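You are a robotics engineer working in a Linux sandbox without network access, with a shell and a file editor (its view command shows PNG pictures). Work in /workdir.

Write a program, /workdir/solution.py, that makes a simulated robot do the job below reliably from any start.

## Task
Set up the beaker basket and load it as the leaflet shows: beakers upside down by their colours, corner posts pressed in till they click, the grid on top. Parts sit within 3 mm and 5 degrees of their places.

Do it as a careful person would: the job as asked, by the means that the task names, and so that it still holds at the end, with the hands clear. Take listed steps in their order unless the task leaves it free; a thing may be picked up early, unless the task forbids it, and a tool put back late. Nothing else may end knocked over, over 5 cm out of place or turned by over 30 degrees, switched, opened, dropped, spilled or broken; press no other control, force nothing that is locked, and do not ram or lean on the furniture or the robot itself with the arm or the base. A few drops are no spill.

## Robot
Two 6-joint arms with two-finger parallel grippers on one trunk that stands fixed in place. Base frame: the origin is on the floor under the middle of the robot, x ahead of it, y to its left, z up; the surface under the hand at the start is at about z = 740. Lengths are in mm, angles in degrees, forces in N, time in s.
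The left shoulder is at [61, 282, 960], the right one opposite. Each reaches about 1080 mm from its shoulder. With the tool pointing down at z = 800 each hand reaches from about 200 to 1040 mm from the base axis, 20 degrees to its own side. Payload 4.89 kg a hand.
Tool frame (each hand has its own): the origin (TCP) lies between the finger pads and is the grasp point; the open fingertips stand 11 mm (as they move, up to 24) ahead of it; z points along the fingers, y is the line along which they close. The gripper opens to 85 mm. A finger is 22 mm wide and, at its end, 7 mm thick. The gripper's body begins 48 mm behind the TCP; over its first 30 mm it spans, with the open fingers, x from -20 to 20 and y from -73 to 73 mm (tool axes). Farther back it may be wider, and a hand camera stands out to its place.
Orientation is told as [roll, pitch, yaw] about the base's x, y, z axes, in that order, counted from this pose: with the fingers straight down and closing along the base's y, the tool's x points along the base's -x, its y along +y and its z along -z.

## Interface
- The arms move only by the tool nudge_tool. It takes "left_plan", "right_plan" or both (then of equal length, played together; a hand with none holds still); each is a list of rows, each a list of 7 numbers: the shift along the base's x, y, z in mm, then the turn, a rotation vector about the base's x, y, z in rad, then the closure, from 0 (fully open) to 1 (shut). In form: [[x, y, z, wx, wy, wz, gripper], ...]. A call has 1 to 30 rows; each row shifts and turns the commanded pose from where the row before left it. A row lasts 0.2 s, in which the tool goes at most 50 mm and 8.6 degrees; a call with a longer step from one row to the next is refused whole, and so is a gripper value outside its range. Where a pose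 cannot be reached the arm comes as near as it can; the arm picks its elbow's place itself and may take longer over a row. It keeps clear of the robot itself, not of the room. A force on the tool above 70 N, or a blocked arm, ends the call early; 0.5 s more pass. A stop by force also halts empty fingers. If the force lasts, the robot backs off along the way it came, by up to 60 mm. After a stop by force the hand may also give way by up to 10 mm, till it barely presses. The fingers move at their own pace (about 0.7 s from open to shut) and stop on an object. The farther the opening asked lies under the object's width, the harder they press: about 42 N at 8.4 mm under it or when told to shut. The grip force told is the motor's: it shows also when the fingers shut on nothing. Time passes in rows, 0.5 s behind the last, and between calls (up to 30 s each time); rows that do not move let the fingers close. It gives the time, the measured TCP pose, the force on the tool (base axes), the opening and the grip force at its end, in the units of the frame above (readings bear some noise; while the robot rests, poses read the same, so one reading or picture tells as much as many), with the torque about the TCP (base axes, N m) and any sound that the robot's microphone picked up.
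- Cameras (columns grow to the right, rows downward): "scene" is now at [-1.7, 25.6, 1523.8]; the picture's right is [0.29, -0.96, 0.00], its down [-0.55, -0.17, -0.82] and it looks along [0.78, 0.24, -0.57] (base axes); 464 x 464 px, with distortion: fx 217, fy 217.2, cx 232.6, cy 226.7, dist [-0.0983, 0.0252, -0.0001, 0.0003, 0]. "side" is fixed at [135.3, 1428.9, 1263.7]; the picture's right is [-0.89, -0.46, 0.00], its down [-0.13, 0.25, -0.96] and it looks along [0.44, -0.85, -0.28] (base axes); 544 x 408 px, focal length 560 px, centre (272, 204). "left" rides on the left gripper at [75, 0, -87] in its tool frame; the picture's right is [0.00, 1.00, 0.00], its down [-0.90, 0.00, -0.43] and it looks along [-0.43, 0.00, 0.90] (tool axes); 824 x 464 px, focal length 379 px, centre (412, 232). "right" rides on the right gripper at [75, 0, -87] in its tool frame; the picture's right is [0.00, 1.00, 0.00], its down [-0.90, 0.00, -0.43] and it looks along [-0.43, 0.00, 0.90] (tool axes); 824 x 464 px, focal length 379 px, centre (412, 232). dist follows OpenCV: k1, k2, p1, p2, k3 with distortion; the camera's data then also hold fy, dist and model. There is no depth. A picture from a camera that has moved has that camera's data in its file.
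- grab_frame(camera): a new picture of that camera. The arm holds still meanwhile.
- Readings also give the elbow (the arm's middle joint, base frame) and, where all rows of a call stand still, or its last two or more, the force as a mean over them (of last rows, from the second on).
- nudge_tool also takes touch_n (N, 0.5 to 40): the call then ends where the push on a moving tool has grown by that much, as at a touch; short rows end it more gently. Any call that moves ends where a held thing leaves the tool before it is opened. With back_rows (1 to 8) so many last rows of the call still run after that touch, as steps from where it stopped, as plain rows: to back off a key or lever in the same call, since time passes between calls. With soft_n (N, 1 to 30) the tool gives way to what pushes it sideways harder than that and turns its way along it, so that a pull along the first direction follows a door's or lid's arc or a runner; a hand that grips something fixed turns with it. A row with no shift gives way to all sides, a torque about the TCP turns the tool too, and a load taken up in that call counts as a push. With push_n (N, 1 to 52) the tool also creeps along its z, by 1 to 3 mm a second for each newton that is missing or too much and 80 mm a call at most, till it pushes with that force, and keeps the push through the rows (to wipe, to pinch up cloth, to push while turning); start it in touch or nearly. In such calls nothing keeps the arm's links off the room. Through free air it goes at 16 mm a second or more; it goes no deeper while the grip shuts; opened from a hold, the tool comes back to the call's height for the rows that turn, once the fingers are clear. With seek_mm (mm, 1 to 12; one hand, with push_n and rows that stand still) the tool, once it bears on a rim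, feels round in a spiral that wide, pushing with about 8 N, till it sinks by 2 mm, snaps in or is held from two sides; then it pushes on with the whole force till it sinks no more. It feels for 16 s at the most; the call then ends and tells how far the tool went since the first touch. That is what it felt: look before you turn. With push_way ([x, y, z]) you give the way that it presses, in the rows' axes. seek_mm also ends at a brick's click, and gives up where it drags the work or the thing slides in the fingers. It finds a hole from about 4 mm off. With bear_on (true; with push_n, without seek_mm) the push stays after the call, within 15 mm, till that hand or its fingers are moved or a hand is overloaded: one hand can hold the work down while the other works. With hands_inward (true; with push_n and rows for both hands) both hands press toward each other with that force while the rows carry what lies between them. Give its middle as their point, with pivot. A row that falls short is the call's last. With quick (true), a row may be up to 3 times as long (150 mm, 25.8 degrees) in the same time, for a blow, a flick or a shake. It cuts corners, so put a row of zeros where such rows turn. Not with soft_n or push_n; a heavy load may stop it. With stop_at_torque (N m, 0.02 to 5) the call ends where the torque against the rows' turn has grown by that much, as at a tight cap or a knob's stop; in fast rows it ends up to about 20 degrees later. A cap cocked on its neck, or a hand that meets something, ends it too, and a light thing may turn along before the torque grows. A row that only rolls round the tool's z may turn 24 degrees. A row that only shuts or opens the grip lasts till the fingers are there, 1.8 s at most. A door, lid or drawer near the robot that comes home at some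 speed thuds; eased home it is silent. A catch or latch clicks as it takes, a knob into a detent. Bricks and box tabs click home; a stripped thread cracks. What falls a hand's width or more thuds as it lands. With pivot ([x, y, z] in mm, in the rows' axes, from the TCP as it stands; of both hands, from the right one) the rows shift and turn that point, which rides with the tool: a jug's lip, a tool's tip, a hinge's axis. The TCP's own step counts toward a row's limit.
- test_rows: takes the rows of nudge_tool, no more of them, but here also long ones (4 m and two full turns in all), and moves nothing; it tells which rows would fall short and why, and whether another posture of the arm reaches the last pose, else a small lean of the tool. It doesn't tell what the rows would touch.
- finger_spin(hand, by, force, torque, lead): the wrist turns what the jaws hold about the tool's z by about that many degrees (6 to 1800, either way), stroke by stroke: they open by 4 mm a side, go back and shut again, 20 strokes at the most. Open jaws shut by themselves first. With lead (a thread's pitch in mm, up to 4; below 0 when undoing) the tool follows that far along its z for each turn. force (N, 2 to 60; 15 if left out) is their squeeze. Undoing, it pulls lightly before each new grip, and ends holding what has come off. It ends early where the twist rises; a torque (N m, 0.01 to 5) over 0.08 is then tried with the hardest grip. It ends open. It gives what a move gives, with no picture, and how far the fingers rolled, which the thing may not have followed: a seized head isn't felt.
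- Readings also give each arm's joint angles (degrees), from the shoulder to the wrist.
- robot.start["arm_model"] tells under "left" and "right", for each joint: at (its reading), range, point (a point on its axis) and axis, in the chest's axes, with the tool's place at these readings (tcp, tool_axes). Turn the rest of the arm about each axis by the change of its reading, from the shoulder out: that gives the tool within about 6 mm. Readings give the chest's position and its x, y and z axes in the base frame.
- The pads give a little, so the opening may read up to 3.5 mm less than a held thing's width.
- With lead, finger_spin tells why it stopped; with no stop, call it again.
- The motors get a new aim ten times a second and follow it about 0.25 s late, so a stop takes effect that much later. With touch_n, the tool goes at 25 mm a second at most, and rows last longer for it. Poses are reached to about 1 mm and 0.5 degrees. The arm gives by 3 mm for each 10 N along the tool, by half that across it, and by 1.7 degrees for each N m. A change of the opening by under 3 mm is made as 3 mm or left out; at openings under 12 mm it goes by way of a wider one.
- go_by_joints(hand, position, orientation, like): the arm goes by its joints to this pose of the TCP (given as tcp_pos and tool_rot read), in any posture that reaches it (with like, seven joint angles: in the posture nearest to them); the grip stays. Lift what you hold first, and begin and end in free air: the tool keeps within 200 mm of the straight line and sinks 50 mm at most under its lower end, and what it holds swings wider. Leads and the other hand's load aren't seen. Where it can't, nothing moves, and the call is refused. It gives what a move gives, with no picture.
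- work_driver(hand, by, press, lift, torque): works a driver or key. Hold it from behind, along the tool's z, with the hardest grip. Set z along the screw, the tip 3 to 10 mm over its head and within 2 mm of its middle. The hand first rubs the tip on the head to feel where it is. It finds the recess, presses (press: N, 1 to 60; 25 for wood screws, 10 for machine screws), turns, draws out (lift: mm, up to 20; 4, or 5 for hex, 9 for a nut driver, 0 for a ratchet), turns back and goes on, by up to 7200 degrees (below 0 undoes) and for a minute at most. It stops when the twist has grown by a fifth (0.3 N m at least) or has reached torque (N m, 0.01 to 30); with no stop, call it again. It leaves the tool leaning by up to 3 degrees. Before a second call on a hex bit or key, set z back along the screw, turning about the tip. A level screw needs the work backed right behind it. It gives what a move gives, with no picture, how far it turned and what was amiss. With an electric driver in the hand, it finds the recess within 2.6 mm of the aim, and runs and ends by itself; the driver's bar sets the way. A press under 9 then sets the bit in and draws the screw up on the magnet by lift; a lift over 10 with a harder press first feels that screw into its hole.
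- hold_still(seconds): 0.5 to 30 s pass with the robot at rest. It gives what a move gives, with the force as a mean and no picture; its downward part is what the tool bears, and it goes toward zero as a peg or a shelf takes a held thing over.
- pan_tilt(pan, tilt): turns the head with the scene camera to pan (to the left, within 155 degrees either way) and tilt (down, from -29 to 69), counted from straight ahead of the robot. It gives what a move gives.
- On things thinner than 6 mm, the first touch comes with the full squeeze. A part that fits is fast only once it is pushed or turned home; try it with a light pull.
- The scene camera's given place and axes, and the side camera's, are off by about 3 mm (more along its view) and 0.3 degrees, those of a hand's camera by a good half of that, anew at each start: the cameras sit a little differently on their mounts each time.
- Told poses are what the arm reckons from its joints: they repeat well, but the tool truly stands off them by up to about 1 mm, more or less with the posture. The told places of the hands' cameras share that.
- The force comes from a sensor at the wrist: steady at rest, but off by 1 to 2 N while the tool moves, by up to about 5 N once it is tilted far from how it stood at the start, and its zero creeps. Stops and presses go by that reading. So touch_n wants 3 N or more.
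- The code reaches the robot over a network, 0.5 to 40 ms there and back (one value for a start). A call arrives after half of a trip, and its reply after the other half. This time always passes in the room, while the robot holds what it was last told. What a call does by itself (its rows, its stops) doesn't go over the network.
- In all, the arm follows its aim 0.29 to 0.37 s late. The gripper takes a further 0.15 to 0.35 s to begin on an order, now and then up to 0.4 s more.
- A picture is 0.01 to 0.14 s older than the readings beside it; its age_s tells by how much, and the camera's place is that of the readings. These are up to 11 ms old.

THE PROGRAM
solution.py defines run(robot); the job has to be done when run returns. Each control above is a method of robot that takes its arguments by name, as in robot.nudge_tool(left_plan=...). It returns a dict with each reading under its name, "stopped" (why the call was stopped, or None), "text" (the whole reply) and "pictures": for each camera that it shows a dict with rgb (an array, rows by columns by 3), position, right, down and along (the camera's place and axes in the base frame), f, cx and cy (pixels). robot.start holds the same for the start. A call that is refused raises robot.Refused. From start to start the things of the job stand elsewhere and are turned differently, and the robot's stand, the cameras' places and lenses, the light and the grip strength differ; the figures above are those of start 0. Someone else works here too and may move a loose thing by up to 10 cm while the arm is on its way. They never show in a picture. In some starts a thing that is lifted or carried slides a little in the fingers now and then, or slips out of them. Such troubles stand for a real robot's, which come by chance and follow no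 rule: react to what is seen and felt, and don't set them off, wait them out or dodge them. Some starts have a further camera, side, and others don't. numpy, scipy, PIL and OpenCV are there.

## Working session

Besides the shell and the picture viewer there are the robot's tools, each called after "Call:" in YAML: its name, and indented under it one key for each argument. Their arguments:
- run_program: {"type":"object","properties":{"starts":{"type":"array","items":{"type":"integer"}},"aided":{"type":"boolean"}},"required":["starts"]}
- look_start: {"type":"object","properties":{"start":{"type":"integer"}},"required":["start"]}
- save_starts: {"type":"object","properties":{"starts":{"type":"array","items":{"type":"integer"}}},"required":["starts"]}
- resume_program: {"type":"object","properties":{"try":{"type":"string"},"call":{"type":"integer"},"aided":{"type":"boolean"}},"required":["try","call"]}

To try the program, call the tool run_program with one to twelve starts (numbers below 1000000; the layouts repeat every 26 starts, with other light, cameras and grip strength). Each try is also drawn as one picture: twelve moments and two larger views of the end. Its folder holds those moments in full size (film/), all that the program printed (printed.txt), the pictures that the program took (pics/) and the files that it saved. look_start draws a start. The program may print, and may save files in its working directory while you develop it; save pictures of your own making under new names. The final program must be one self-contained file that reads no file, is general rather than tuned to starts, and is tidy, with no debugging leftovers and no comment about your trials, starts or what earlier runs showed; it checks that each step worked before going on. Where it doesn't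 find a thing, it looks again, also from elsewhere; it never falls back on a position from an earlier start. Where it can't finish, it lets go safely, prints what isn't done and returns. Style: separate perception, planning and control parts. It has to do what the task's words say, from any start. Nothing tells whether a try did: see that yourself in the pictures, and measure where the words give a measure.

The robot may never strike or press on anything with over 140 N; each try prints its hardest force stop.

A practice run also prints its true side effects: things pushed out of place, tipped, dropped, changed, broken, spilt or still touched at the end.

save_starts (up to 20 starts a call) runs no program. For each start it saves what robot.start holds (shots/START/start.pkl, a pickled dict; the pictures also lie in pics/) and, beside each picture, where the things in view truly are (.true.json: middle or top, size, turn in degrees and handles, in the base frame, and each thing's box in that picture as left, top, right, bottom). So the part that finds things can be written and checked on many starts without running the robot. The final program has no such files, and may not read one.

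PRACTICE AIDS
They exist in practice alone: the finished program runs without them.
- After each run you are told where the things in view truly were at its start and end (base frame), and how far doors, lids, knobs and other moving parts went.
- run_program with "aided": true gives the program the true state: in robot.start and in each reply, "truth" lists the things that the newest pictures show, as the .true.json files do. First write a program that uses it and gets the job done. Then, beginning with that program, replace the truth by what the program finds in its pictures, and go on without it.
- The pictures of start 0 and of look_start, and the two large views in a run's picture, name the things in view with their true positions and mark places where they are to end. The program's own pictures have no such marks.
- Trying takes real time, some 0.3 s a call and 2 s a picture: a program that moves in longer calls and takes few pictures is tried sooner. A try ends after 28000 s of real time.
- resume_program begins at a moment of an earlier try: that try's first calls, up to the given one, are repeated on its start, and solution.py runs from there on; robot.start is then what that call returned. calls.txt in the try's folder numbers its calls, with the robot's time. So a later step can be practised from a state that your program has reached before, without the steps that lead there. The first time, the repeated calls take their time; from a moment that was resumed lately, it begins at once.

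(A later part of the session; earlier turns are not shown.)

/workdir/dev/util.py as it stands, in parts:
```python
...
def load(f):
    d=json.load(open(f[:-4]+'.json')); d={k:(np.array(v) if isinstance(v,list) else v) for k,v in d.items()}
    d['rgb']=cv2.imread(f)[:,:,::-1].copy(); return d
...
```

Call:
run_program:
  starts: [88,89,90,91,92,93,94,95]
  aided: true

```text
start 88: the program ran to its end; ended at 1686 s after 717 calls; force stops 0; side effects: none; picture: runs/017_start88/film.png
truly, at the start (base frame, mm): beaker basket middle [869.0, 306.0, 772.0], turned -90.0 degrees; long divider middle [741.0, 620.0, 776.0], turned -90.0 degrees; short divider middle [681.0, 620.0, 776.0], turned -90.0 degrees; short divider middle [687.0, 14.0, 776.0], turned -93.0 degrees; juice beaker middle [938.0, 2.0, 790.0], turned -93.0 degrees; juice beaker middle [846.0, 121.0, 790.0], turned -171.0 degrees; juice beaker middle [832.0, -149.0, 788.0], turned 124.0 degrees; juice beaker middle [934.0, -90.0, 790.0], turned -93.0 degrees; juice beaker middle [847.0, 6.0, 790.0], turned -93.0 degrees; juice beaker middle [961.0, 95.0, 790.0], turned 93.0 degrees; hold-down grid middle [883.0, 647.0, 770.0], turned 98.0 degrees; corner post middle [725.0, 133.0, 757.0], turned 94.0 degrees; corner post middle [766.0, 2.0, 757.0], turned -84.0 degrees; corner post middle [756.0, -49.0, 757.0], turned 76.0 degrees; corner post middle [695.0, -150.0, 750.0], turned 40.0 degrees; beaker basket beaker board middle [822.0, 7.0, 752.0], turned -93.0 degrees
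truly, at the end (base frame, mm): beaker basket middle [871.0, 307.0, 772.0], turned -90.0 degrees; long divider middle [871.0, 307.0, 776.0], turned -90.0 degrees; short divider middle [870.0, 345.0, 776.0], turned -180.0 degrees; short divider middle [872.0, 269.0, 776.0], turned 0.0 degrees; juice beaker middle [909.0, 232.0, 790.0], turned -125.0 degrees; juice beaker middle [833.0, 307.0, 790.0], turned -158.0 degrees; juice beaker middle [833.0, 383.0, 790.0], turned -138.0 degrees; juice beaker middle [834.0, 230.0, 790.0], turned -53.0 degrees; juice beaker middle [909.0, 308.0, 790.0], turned -23.0 degrees; juice beaker middle [909.0, 384.0, 790.0], turned 152.0 degrees; hold-down grid middle [871.0, 307.0, 852.0], turned 90.0 degrees; corner post middle [956.0, 184.0, 822.0], turned 130.0 degrees; corner post middle [786.0, 429.0, 822.0], turned 50.0 degrees; corner post middle [786.0, 183.0, 822.0], turned 51.0 degrees; corner post middle [956.0, 430.0, 822.0], turned -157.0 degrees
                                                                                                                                                                                                                                                                                                                                                                                                                                                                                                                                                                                                                                                                                                                                                                                                                                                                                                                                                                                                                                                                                                                                                                                                                                                                                                                                                                                                                                             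                                                                                                                                                                                                                                                                                                                                                                                                                                                                                                                                                                                                                                                                                                                                                                                                                                                                                                                                                                                                                                                                                                                                               cpu 312

start 89: the program ran to its end; ended at 1556 s after 636 calls; force stops 0; side effects: none; picture: runs/017_start89/film.png
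truly, at the start (base frame, mm): beaker basket middle [747.0, 323.0, 772.0], turned -154.0 degrees; long divider middle [686.0, 651.0, 776.0], turned -95.0 degrees; short divider middle [626.0, 656.0, 776.0], turned -95.0 degrees; short divider middle [635.0, 5.0, 776.0], turned -90.0 degrees; juice beaker middle [887.0, 5.0, 790.0], turned -90.0 degrees; juice beaker middle [777.0, 103.0, 790.0], turned -112.0 degrees; juice beaker middle [779.0, -152.0, 788.0], turned -99.0 degrees; juice beaker middle [903.0, -90.0, 790.0], turned -178.0 degrees; juice beaker middle [795.0, 5.0, 790.0], turned -90.0 degrees; juice beaker middle [887.0, 97.0, 790.0], turned -90.0 degrees; hold-down grid middle [826.0, 639.0, 770.0], turned -95.0 degrees; corner post middle [674.0, 97.0, 757.0], turned -17.0 degrees; corner post middle [671.0, 53.0, 757.0], turned -33.0 degrees; corner post middle [742.0, 23.0, 757.0], turned -62.0 degrees; corner post middle [565.0, -146.0, 749.0], turned -120.0 degrees; beaker basket grid board middle [761.0, 644.0, 752.0], turned -95.0 degrees
truly, at the end (base frame, mm): beaker basket middle [747.0, 324.0, 772.0], turned -155.0 degrees; long divider middle [747.0, 324.0, 776.0], turned -155.0 degrees; short divider middle [713.0, 308.0, 776.0], turned 115.0 degrees; short divider middle [781.0, 340.0, 776.0], turned -65.0 degrees; juice beaker middle [833.0, 323.0, 790.0], turned -84.0 degrees; juice beaker middle [763.0, 290.0, 790.0], turned -126.0 degrees; juice beaker middle [662.0, 326.0, 790.0], turned -123.0 degrees; juice beaker middle [694.0, 257.0, 790.0], turned -119.0 degrees; juice beaker middle [729.0, 359.0, 790.0], turned -99.0 degrees; juice beaker middle [799.0, 390.0, 790.0], turned -86.0 degrees; hold-down grid middle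 [826.0, 639.0, 770.0], turned -95.0 degrees; corner post middle [894.0, 300.0, 822.0], turned 168.0 degrees; corner post middle [599.0, 348.0, 822.0], turned 119.0 degrees; corner post middle [672.0, 194.0, 822.0], turned -71.0 degrees; corner post middle [565.0, -146.0, 749.0], turned -120.0 degrees; beaker basket grid board middle [761.0, 644.0, 752.0], turned -95.0 degrees
                                                                                                                                                                                                                                                                                                                                                                                                                                                                                                                                                                                                                                                                                                                                                                                                                                                                                                                                                                                                                                                                                                                                                                                                                                                                                                                                                                                                                                                                                                                                                                                                                                                                                                                                                                                                                                                                                                                                                                                                                                                                                                    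                                                                                                                                                                                                                                                                                                                                                                                                                                                                                        cpu 339

start 90: the program ran to its end; ended at 1651 s after 678 calls; force stops 0; side effects: none; picture: runs/017_start90/film.png
truly, at the start (base frame, mm): beaker basket middle [838.0, 221.0, 772.0], turned -177.0 degrees; long divider middle [736.0, 489.0, 776.0], turned -86.0 degrees; short divider middle [676.0, 485.0, 776.0], turned -86.0 degrees; short divider middle [684.0, -69.0, 776.0], turned -95.0 degrees; juice beaker middle [961.0, -94.0, 790.0], turned 13.0 degrees; juice beaker middle [851.0, 9.0, 790.0], turned -95.0 degrees; juice beaker middle [812.0, -219.0, 790.0], turned -153.0 degrees; juice beaker middle [951.0, -207.0, 790.0], turned -52.0 degrees; juice beaker middle [843.0, -83.0, 790.0], turned -95.0 degrees; juice beaker middle [952.0, 38.0, 790.0], turned -81.0 degrees; hold-down grid middle [876.0, 499.0, 770.0], turned -86.0 degrees; corner post middle [791.0, 26.0, 757.0], turned -51.0 degrees; corner post middle [794.0, -81.0, 757.0], turned 7.0 degrees; corner post middle [766.0, -118.0, 757.0], turned -20.0 degrees; corner post middle [747.0, -236.0, 750.0], turned 150.0 degrees; beaker basket beaker board middle [818.0, -81.0, 752.0], turned -95.0 degrees
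truly, at the end (base frame, mm): beaker basket middle [838.0, 221.0, 772.0], turned -177.0 degrees; long divider middle [838.0, 221.0, 776.0], turned -177.0 degrees; short divider middle [801.0, 219.0, 776.0], turned 93.0 degrees; short divider middle [876.0, 223.0, 776.0], turned -87.0 degrees; juice beaker middle [761.0, 256.0, 790.0], turned 49.0 degrees; juice beaker middle [837.0, 260.0, 790.0], turned -31.0 degrees; juice beaker middle [765.0, 179.0, 790.0], turned -101.0 degrees; juice beaker middle [913.0, 265.0, 790.0], turned 37.0 degrees; juice beaker middle [840.0, 183.0, 790.0], turned -10.0 degrees; juice beaker middle [915.0, 187.0, 790.0], turned -24.0 degrees; hold-down grid middle [839.0, 221.0, 852.0], turned -177.0 degrees; corner post middle [956.0, 313.0, 822.0], turned 83.0 degrees; corner post middle [720.0, 129.0, 822.0], turned 37.0 degrees; corner post middle [711.0, 299.0, 822.0], turned 1.0 degrees; corner post middle [966.0, 143.0, 822.0], turned 29.0 degrees
                                                                                                                                                                                                                                                                                                                                                                                                                                                                                                                                                                                                                                                                                                                                                                                                                                                                                                                                                                                                                                                                                                                                                                                                                                                                                                                                                                                                                                                 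                                                                                                                                                                                                                                                                                                                                                                                                                                                                                                                                                                                                                                                                                                                                                                                                                                                                                                                                                                                                                                                                                                                                           cpu 411

start 91: the program ran to its end; ended at 1146 s after 513 calls; force stops 0; side effects: none; picture: runs/017_start91/film.png
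truly, at the start (base frame, mm): beaker basket middle [781.0, 111.0, 772.0], turned -90.0 degrees; long divider middle [699.0, 426.0, 776.0], turned -87.0 degrees; short divider middle [639.0, 423.0, 776.0], turned -87.0 degrees; short divider middle [635.0, -195.0, 776.0], turned -90.0 degrees; juice beaker middle [887.0, -195.0, 790.0], turned -90.0 degrees; juice beaker middle [773.0, -85.0, 790.0], turned -36.0 degrees; juice beaker middle [795.0, -287.0, 790.0], turned -90.0 degrees; juice beaker middle [1031.0, -238.0, 782.0], turned 129.0 degrees; juice beaker middle [795.0, -195.0, 790.0], turned -90.0 degrees; juice beaker middle [887.0, -103.0, 790.0], turned -90.0 degrees; hold-down grid middle [840.0, 432.0, 770.0], turned -87.0 degrees; corner post middle [683.0, -93.0, 757.0], turned 2.0 degrees; corner post middle [710.0, -195.0, 757.0], turned 57.0 degrees; corner post middle [677.0, -236.0, 757.0], turned 35.0 degrees; corner post middle [737.0, -326.0, 757.0], turned 2.0 degrees; beaker basket beaker board middle [770.0, -195.0, 752.0], turned -90.0 degrees
truly, at the end (base frame, mm): beaker basket middle [781.0, 111.0, 772.0], turned -90.0 degrees; long divider middle [781.0, 111.0, 776.0], turned 90.0 degrees; short divider middle [781.0, 73.0, 776.0], turned -180.0 degrees; short divider middle [641.0, -158.0, 766.0], turned -83.0 degrees; juice beaker middle [887.0, -195.0, 790.0], turned -90.0 degrees; juice beaker middle [773.0, -85.0, 790.0], turned -36.0 degrees; juice beaker middle [795.0, -287.0, 790.0], turned -90.0 degrees; juice beaker middle [1031.0, -238.0, 782.0], turned 129.0 degrees; juice beaker middle [795.0, -195.0, 790.0], turned -90.0 degrees; juice beaker middle [887.0, -103.0, 790.0], turned -90.0 degrees; hold-down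 grid middle [840.0, 432.0, 770.0], turned -87.0 degrees; corner post middle [683.0, -93.0, 757.0], turned 2.0 degrees; corner post middle [701.0, -208.0, 757.0], turned -119.0 degrees; corner post middle [677.0, -236.0, 757.0], turned 35.0 degrees; corner post middle [737.0, -326.0, 757.0], turned 2.0 degrees; beaker basket grid board middle [774.0, 429.0, 752.0], turned -87.0 degrees
                                                                                                                                                                                                                                                                                                                                                                                                                                                                                                                                                                                                                                                                                                                                                                                                                                                                                                                                                                                                                                                                                                                                                                                                                                                                                                                                                                                                                                                                                                                                                                                                                                                                                                                                                                                                                                                                                                                                                                                                                                                                                           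                                                                                                                                                                                                                                                                                                                                                                                                                                                                                                 cpu 331

start 92: the program ran to its end; ended at 1420 s after 621 calls; force stops 0; side effects: none; picture: runs/017_start92/film.png
truly, at the start (base frame, mm): beaker basket middle [814.0, 169.0, 772.0], turned 173.0 degrees; long divider middle [742.0, 468.0, 776.0], turned -92.0 degrees; short divider middle [682.0, 470.0, 776.0], turned -92.0 degrees; short divider middle [685.0, -145.0, 776.0], turned -90.0 degrees; juice beaker middle [937.0, -145.0, 790.0], turned -90.0 degrees; juice beaker middle [845.0, -53.0, 790.0], turned -90.0 degrees; juice beaker middle [845.0, -237.0, 790.0], turned -90.0 degrees; juice beaker middle [933.0, -259.0, 790.0], turned 67.0 degrees; juice beaker middle [845.0, -145.0, 790.0], turned -90.0 degrees; juice beaker middle [945.0, -44.0, 790.0], turned 11.0 degrees; hold-down grid middle [915.0, 496.0, 767.0], turned 174.0 degrees; corner post middle [790.0, -67.0, 757.0], turned -9.0 degrees; corner post middle [791.0, -120.0, 757.0], turned 23.0 degrees; corner post middle [781.0, -183.0, 757.0], turned -107.0 degrees; corner post middle [695.0, -335.0, 749.0], turned 96.0 degrees; beaker basket beaker board middle [820.0, -145.0, 752.0], turned -90.0 degrees
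truly, at the end (base frame, mm): beaker basket middle [815.0, 169.0, 772.0], turned 173.0 degrees; long divider middle [816.0, 169.0, 776.0], turned 173.0 degrees; short divider middle [778.0, 174.0, 776.0], turned 83.0 degrees; short divider middle [853.0, 165.0, 776.0], turned -97.0 degrees; juice beaker middle [736.0, 142.0, 790.0], turned -64.0 degrees; juice beaker middle [820.0, 207.0, 790.0], turned -25.0 degrees; juice beaker middle [895.0, 197.0, 790.0], turned -23.0 degrees; juice beaker middle [745.0, 216.0, 790.0], turned 97.0 degrees; juice beaker middle [811.0, 132.0, 790.0], turned -65.0 degrees; juice beaker middle [887.0, 122.0, 790.0], turned 32.0 degrees; hold-down grid middle [816.0, 169.0, 852.0], turned 173.0 degrees; corner post middle [947.0, 238.0, 822.0], turned 100.0 degrees; corner post middle [683.0, 100.0, 822.0], turned -161.0 degrees; corner post middle [703.0, 268.0, 822.0], turned -144.0 degrees; corner post middle [927.0, 70.0, 822.0], turned -28.0 degrees
                                                                                                                                                                                                                                                                                                                                                                                                                                                                                                                                                                                                                                                                                                                                                                                                                                                                                                                                                                                                                                                                                                                                                                                                                                                                                                                                                                                                                                               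                                                                                                                                                                                                                                                                                                                                                                                                                                                                                                                                                                                                                                                                                                                                                                                                                                                                                                                                                                                                                                                                                                                                             cpu 300

start 93: the program ran to its end; ended at 1537 s after 663 calls; force stops 0; side effects: none; picture: runs/017_start93/film.png
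truly, at the start (base frame, mm): beaker basket middle [793.0, 164.0, 772.0], turned -167.0 degrees; long divider middle [752.0, 473.0, 776.0], turned -93.0 degrees; short divider middle [692.0, 476.0, 776.0], turned -93.0 degrees; short divider middle [685.0, -145.0, 776.0], turned -90.0 degrees; juice beaker middle [937.0, -145.0, 790.0], turned -90.0 degrees; juice beaker middle [845.0, -53.0, 790.0], turned -90.0 degrees; juice beaker middle [815.0, -256.0, 790.0], turned -135.0 degrees; juice beaker middle [937.0, -237.0, 790.0], turned -90.0 degrees; juice beaker middle [845.0, -145.0, 790.0], turned -90.0 degrees; juice beaker middle [937.0, -53.0, 790.0], turned -90.0 degrees; hold-down grid middle [893.0, 467.0, 770.0], turned -93.0 degrees; corner post middle [788.0, -25.0, 757.0], turned 67.0 degrees; corner post middle [785.0, -148.0, 757.0], turned -51.0 degrees; corner post middle [776.0, -186.0, 757.0], turned -35.0 degrees; corner post middle [692.0, -282.0, 757.0], turned -21.0 degrees; beaker basket beaker board middle [820.0, -145.0, 752.0], turned -90.0 degrees
truly, at the end (base frame, mm): beaker basket middle [793.0, 163.0, 772.0], turned -167.0 degrees; long divider middle [793.0, 163.0, 776.0], turned -167.0 degrees; short divider middle [830.0, 172.0, 776.0], turned 103.0 degrees; short divider middle [756.0, 154.0, 776.0], turned 103.0 degrees; juice beaker middle [876.0, 144.0, 790.0], turned -17.0 degrees; juice beaker middle [785.0, 200.0, 790.0], turned -71.0 degrees; juice beaker middle [728.0, 109.0, 790.0], turned -74.0 degrees; juice beaker middle [858.0, 218.0, 790.0], turned 143.0 degrees; juice beaker middle [802.0, 126.0, 790.0], turned -39.0 degrees; juice beaker middle [711.0, 183.0, 790.0], turned -49.0 degrees; hold-down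 grid middle [794.0, 163.0, 852.0], turned -167.0 degrees; corner post middle [654.0, 218.0, 822.0], turned -155.0 degrees; corner post middle [693.0, 52.0, 822.0], turned -60.0 degrees; corner post middle [894.0, 274.0, 822.0], turned 96.0 degrees; corner post middle [932.0, 108.0, 822.0], turned -167.0 degrees
                                                                                                                                                                                                                                                                                                                                                                                                                                                                                                                                                                                                                                                                                                                                                                                                                                                                                                                                                                                                                                                                                                                                                                                                                                                                                                                                                                                                                                                                                                                                                                                                                                                                                                                                                                                                                                                                                                                                                                                                                                                                                                                                                                      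                                                                                                                                                                                                                                                                                                                                                                                                                      cpu 325

start 94: the program ran to its end; ended at 1791 s after 769 calls; force stops 0; side effects: none; picture: runs/017_start94/film.png
truly, at the start (base frame, mm): beaker basket middle [845.0, 260.0, 772.0], turned -90.0 degrees; long divider middle [748.0, 558.0, 776.0], turned -91.0 degrees; short divider middle [688.0, 560.0, 776.0], turned -91.0 degrees; short divider middle [685.0, -45.0, 776.0], turned -90.0 degrees; juice beaker middle [969.0, -47.0, 790.0], turned 86.0 degrees; juice beaker middle [860.0, 75.0, 790.0], turned -89.0 degrees; juice beaker middle [827.0, -166.0, 790.0], turned -153.0 degrees; juice beaker middle [1006.0, -135.0, 787.0], turned -147.0 degrees; juice beaker middle [845.0, -45.0, 790.0], turned -90.0 degrees; juice beaker middle [940.0, 80.0, 790.0], turned 4.0 degrees; hold-down grid middle [889.0, 556.0, 770.0], turned -91.0 degrees; corner post middle [707.0, 111.0, 750.0], turned 106.0 degrees; corner post middle [757.0, 18.0, 757.0], turned 38.0 degrees; corner post middle [777.0, -68.0, 757.0], turned 42.0 degrees; corner post middle [778.0, -270.0, 749.0], turned 120.0 degrees; beaker basket beaker board middle [820.0, -45.0, 752.0], turned -90.0 degrees
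truly, at the end (base frame, mm): beaker basket middle [845.0, 259.0, 772.0], turned -90.0 degrees; long divider middle [846.0, 260.0, 776.0], turned 90.0 degrees; short divider middle [846.0, 297.0, 776.0], turned 180.0 degrees; short divider middle [845.0, 222.0, 776.0], turned 0.0 degrees; juice beaker middle [884.0, 183.0, 790.0], turned 117.0 degrees; juice beaker middle [884.0, 259.0, 790.0], turned 144.0 degrees; juice beaker middle [808.0, 182.0, 790.0], turned -111.0 degrees; juice beaker middle [808.0, 334.0, 790.0], turned -85.0 degrees; juice beaker middle [808.0, 259.0, 790.0], turned -114.0 degrees; juice beaker middle [881.0, 327.0, 791.0], turned 72.0 degrees; hold-down grid middle [882.0, 389.0, 820.0], turned 163.0 degrees; corner post middle [931.0, 382.0, 822.0], turned 159.0 degrees; corner post middle [760.0, 136.0, 822.0], turned -74.0 degrees; corner post middle [761.0, 382.0, 822.0], turned 37.0 degrees; corner post middle [930.0, 136.0, 822.0], turned -9.0 degrees
                                                                                                                                                                                                                                                                                                                                                                                                                                                                                                                                                                                                                                                                                                                                                                                                                                                                                                                                                                                                                                                                                                                                                                                                                                                                                                                                                                                                                                                 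                                                                                                                                                                                                                                                                                                                                                                                                                                                                                                                                                                                                                                                                                                                                                                                                                                                                                                                                                                                                                                                                                                                                           cpu 394

start 95: the program ran to its end; ended at 1321 s after 581 calls; force stops 0; side effects: none; picture: runs/017_start95/film.png
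truly, at the start (base frame, mm): beaker basket middle [823.0, 156.0, 772.0], turned -84.0 degrees; long divider middle [742.0, 466.0, 776.0], turned -82.0 degrees; short divider middle [682.0, 458.0, 776.0], turned -82.0 degrees; short divider middle [688.0, -149.0, 776.0], turned -92.0 degrees; juice beaker middle [940.0, -156.0, 790.0], turned -92.0 degrees; juice beaker middle [851.0, -62.0, 790.0], turned -92.0 degrees; juice beaker middle [842.0, -264.0, 790.0], turned 144.0 degrees; juice beaker middle [932.0, -265.0, 790.0], turned 84.0 degrees; juice beaker middle [848.0, -154.0, 790.0], turned -92.0 degrees; juice beaker middle [943.0, -64.0, 790.0], turned -92.0 degrees; hold-down grid middle [882.0, 484.0, 770.0], turned -82.0 degrees; corner post middle [783.0, -92.0, 757.0], turned 47.0 degrees; corner post middle [789.0, -155.0, 757.0], turned 61.0 degrees; corner post middle [728.0, -230.0, 757.0], turned 83.0 degrees; corner post middle [658.0, -334.0, 749.0], turned 71.0 degrees; beaker basket beaker board middle [823.0, -153.0, 752.0], turned -92.0 degrees
truly, at the end (base frame, mm): beaker basket middle [824.0, 156.0, 772.0], turned -85.0 degrees; long divider middle [824.0, 155.0, 776.0], turned 95.0 degrees; short divider middle [827.0, 118.0, 776.0], turned -175.0 degrees; short divider middle [820.0, 194.0, 776.0], turned -174.0 degrees; juice beaker middle [792.0, 77.0, 790.0], turned -50.0 degrees; juice beaker middle [862.0, 160.0, 790.0], turned -98.0 degrees; juice beaker middle [869.0, 84.0, 790.0], turned -169.0 degrees; juice beaker middle [855.0, 236.0, 790.0], turned 122.0 degrees; juice beaker middle [786.0, 152.0, 790.0], turned -54.0 degrees; juice beaker middle [779.0, 229.0, 790.0], turned -52.0 degrees; hold-down grid middle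 [824.0, 155.0, 852.0], turned 96.0 degrees; corner post middle [751.0, 25.0, 822.0], turned -172.0 degrees; corner post middle [727.0, 270.0, 822.0], turned 28.0 degrees; corner post middle [920.0, 42.0, 822.0], turned -89.0 degrees; corner post middle [897.0, 286.0, 822.0], turned -39.0 degrees
                                                                                                                                                                                                                                                                                                                                                                                                                                                                                                                                                                                                                                                                                                                                                                                                                                                                                                                                                                                                                                                                                                                                                                                                                                                                                                                                                                                                                                                                                                                                                                                                                                                                                                                                                                                                                                                                                                                                                                                                                                                                                                                                                                                      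                                                                                                                                                                                                                                                                                                                                                                                                      cpu 237
```

```bash
cd /workdir && ls runs | tail -10 && python3 dev/rep.py 017
```

```text
016_start86
016_start87
017_start88
017_start89
017_start90
017_start91
017_start92
017_start93
017_start94
017_start95
== /017_start88 long 0.0 short 1.0 juice 1.4 corne 1.0 hold- 0.5 | ['The basket is set up and loaded.']
     # DROP 55 long divider [869.4, 306.4, 911.2] 
     odd long divider [878.0, 341.0, 783.0] yaw -92 tilt 90 seen 1 off 
     odd juice beaker [832.0, -149.0, 788.0] yaw 124 tilt 13 seen 1 off x3
    86 examine_held moved 0.3 1.3 long divider q1.18 (true-est -0.5 0.4 -0.7 y0.4 t-0.3) x2
     # 130 ['stopped in row 4 (left hand): the held thing left the tool; the commanded pose is now the measured one'] x2
     # 344 ['heard: thud', 'stopped in row 12 (left hand): the held thing left the tool; the commanded pose is now the measured one'] 
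     odd juice beaker [824.0, 104.0, 774.0] yaw 77 tilt 95 seen 1 off 
    Trouble: there is no room for the hand with the red beaker. 
     odd juice beaker [825.0, 105.0, 774.0] yaw 70 tilt 95 seen 1 off 
     # DROP 408 red beaker [784.0, 104.5, 883.4] 
     odd juice beaker [811.0, 91.0, 774.0] yaw 82 tilt 95 seen 1 off 
     # DROP 464 corner post [771.6, -89.4, 867.6] 
    Trouble: the left hand fell short of its aim. 
     # 624 ['heard: thud', 'stopped in row 7 (right hand): the held thing left the tool; the commanded pose is now the measured one'] 
    664 misplaced True d4.8 a5.3 corner post q0.81 (true-est 0.0 4.6 2.2 y0.0 t-5.3) free q0.81 
== /017_start89 long 0.0 short 0.4 juice 2.0 corne 168.9 hold- 335.1 | ['Not done: corner post, hold-down grid.']
     # 81 ['heard: thud', 'stopped in row 7 (left hand): the held thing left the tool; the commanded pose is now the measured one'] x2
     odd short divider [583.0, 660.0, 747.0] yaw -99 tilt 102 seen 1 off 
     odd juice beaker [779.0, -152.0, 788.0] yaw -99 tilt 13 seen 1 off 
     odd corner post [565.0, -146.0, 749.0] yaw -120 tilt 91 seen 169 off x7
    127 reach_for edge [-1.7 -0.1 -5.6] w55.9 F[-10.8, 1.5, 3.5] 
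    133 examine_held moved 0.4 0.5 short divider q1.06 (true-est -0.9 -0.7 -1.5 y-0.5 t0.5) x2
    302 misplaced True d4.9 a0.0 red beaker q0.82 (true-est -0.4 -0.2 -0.5 y0.0 t-0.0) free q0.80 x2
     # DROP 410 corner post [852.9, 306.6, 891.8] 
    462 locate right False corner post q0.12 (true-est 112.3 -151.1 -2.7 y0.0 t-177.8) 
    546 locate left False corner post q0.07 (true-est 32.8 -47.7 -28.2 y0.0 t-25.1) 
    557 next_move NONE x11
    Trouble: no post was found that can be taken. x5
== /017_start90 long 0.0 short 0.9 juice 2.3 corne 0.8 hold- 1.1 | ['The basket is set up and loaded.']
     # DROP 82 short divider [681.9, -89.4, 910.7] 
     # DROP 208 blue beaker [856.7, 31.2, 933.7] 
    344 is_still_there False d1.2 corner post q0.00 (true-est -50.1 -106.2 -1.3 y0.0 t4.2) 
    349 locate right False corner post q0.00 (true-est -49.0 -105.7 -1.3 y0.0 t4.2) 
     # DROP 394 corner post [697.7, -261.9, 891.8] 
     # 443 ['heard: thud', 'stopped in row 12 (left hand): the held thing left the tool; the commanded pose is now the measured one'] 
     # 634 ['stopped in row 5 (left hand): the held thing left the tool; the commanded pose is now the measured one'] 
== /017_start91 long 0.0 short 76.0 juice 275.9 corne 380.3 hold- 336.6 | ['Not done: short divider, red beaker, red beaker, blue beaker, blue beaker, red beaker, red beaker, corner post, corner post, corner post, corner post, hold-down grid.']
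     # DROP 84 short divider [720.7, -105.1, 910.5] 
     odd short divider [641.0, -158.0, 766.0] yaw -83 tilt 90 seen 78 off x20
     odd corner post [677.0, -236.0, 757.0] yaw 35 tilt 90 seen 37 off x20
    122 next_move NONE x30
    Trouble: no divider was found that can be taken. x5
    367 locate right False short divider q0.02 (true-est 25.6 -124.0 -114.0 y68.2 t-105.4) 
== /017_start92 long 1.0 short 0.8 juice 1.8 corne 0.6 hold- 1.1 | ['The basket is set up and loaded.']
     # DROP 83 short divider [753.6, -72.1, 910.4] 
     # 110 ['stopped in row 4 (left hand): the held thing left the tool; the commanded pose is now the measured one'] x2
    187 is_still_there False d0.6 red beaker q0.02 (true-est -26.6 -12.8 -0.5 y0.0 t-0.0) 
     # DROP 223 blue beaker [807.9, 129.2, 933.0] 
     # DROP 430 corner post [780.9, -78.9, 898.4] 
     # DROP 577 hold-down grid [913.9, 493.7, 911.5] 
== /017_start93 long 0.0 short 0.5 juice 1.0 corne 0.9 hold- 1.1 | ['The basket is set up and loaded.']
     # DROP 83 short divider [819.8, 93.6, 911.0] 
     odd short divider [841.0, 51.0, 785.0] yaw -105 tilt 101 seen 1 off 
    116 lower False left [ 0.4 0.6 60.2] lean 0 (true-est -0.5 0.5 -0.1 y0.0 t-0.2) x5
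    142 examine_held moved 0.8 0.9 short divider q1.12 (true-est 15.5 -7.3 -0.5 y-0.5 t-0.8) 
    Trouble: the short divider does not go into its place. 
     odd short divider [756.0, 158.0, 807.0] yaw 103 tilt 20 seen 1 off 
     odd juice beaker [844.0, -64.0, 790.0] yaw -88 tilt 0 seen 10 off 
     # DROP 256 red beaker [857.4, -25.8, 932.7] 
     odd juice beaker [832.0, -47.0, 798.0] yaw -91 tilt 25 seen 1 off 
     odd juice beaker [884.0, -111.0, 795.0] yaw -119 tilt 79 seen 2 off 
     # 373 ['heard: thud', 'stopped in row 11 (right hand): the held thing left the tool; the commanded pose is now the measured one'] 
     odd juice beaker [945.0, 61.0, 765.0] yaw 90 tilt 95 seen 1 off 
    388 next_move DRAG red beaker [944.7 61.4 765.5] by [ 34.4 -20.5 0. ] x2
     odd juice beaker [978.0, 40.0, 765.0] yaw 80 tilt 94 seen 1 off 
== /017_start94 long 1.4 short 1.0 juice 8.3 corne 1.0 hold- 139.0 | ['Not done: red beaker, hold-down grid.']
     # 53 ['heard: thud', 'stopped in row 5 (left hand): the held thing left the tool; the commanded pose is now the measured one'] 
     odd juice beaker [1006.0, -135.0, 787.0] yaw -147 tilt 11 seen 1 off x4
    90 misplaced True d4.1 a0.2 long divider q1.26 (true-est 0.4 3.7 -1.1 y-0.4 t-0.2) free q1.26 
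     # DROP 116 short divider [762.3, 24.5, 911.4] 
     # DROP 218 blue beaker [882.5, 259.6, 930.7] 
     odd juice beaker [880.0, 194.0, 814.0] yaw -72 tilt 52 seen 1 off 
     # 265 ['stopped in row 5 (right hand): the held thing left the tool; the commanded pose is now the measured one'] 
     # DROP 593 hold-down grid [872.6, 351.6, 913.8] 
    600 misplaced True d7.5 a3.3 red beaker q0.55 (true-est -2.3 -1.5 3.0 y0.0 t-3.3) free q0.55 
     odd hold-down grid [882.0, 389.0, 820.0] yaw 163 tilt 39 seen 4 off x8
    608 next_move NONE x15
     odd juice beaker [881.0, 327.0, 791.0] yaw 72 tilt 0 seen 49 off x5
    Trouble: no beaker was found that can be taken. x5
    720 locate left False red beaker q0.00 (true-est -17.4 25.3 25.2 y0.0 t-94.3) x3
== /017_start95 long 1.0 short 0.7 juice 1.0 corne 2.0 hold- 1.1 | ['The basket is set up and loaded.']
     # DROP 84 short divider [731.4, -114.2, 910.6] 
     odd short divider [732.0, -116.0, 762.0] yaw -83 tilt 72 seen 1 off 
    132 reach_for edge [ 1.4 0.2 -5.6] w56.1 F[-2.4, 1.8, 2.9] 
    138 examine_held moved 0.4 1.5 short divider q1.06 (true-est -0.0 -0.4 0.4 y-0.5 t-0.1) 
    155 misplaced True d0.3 a0.2 short divider q0.23 (true-est -0.6 -0.5 -0.0 y0.1 t-0.0) free q0.24 
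     # DROP 270 red beaker [924.0, -147.4, 933.7] 
     # DROP 350 corner post [859.0, -142.7, 845.9] 
     # DROP 537 hold-down grid [856.6, 258.8, 913.0] 
     odd hold-down grid [865.0, 290.0, 844.0] yaw 170 tilt 43 seen 4 off 
```

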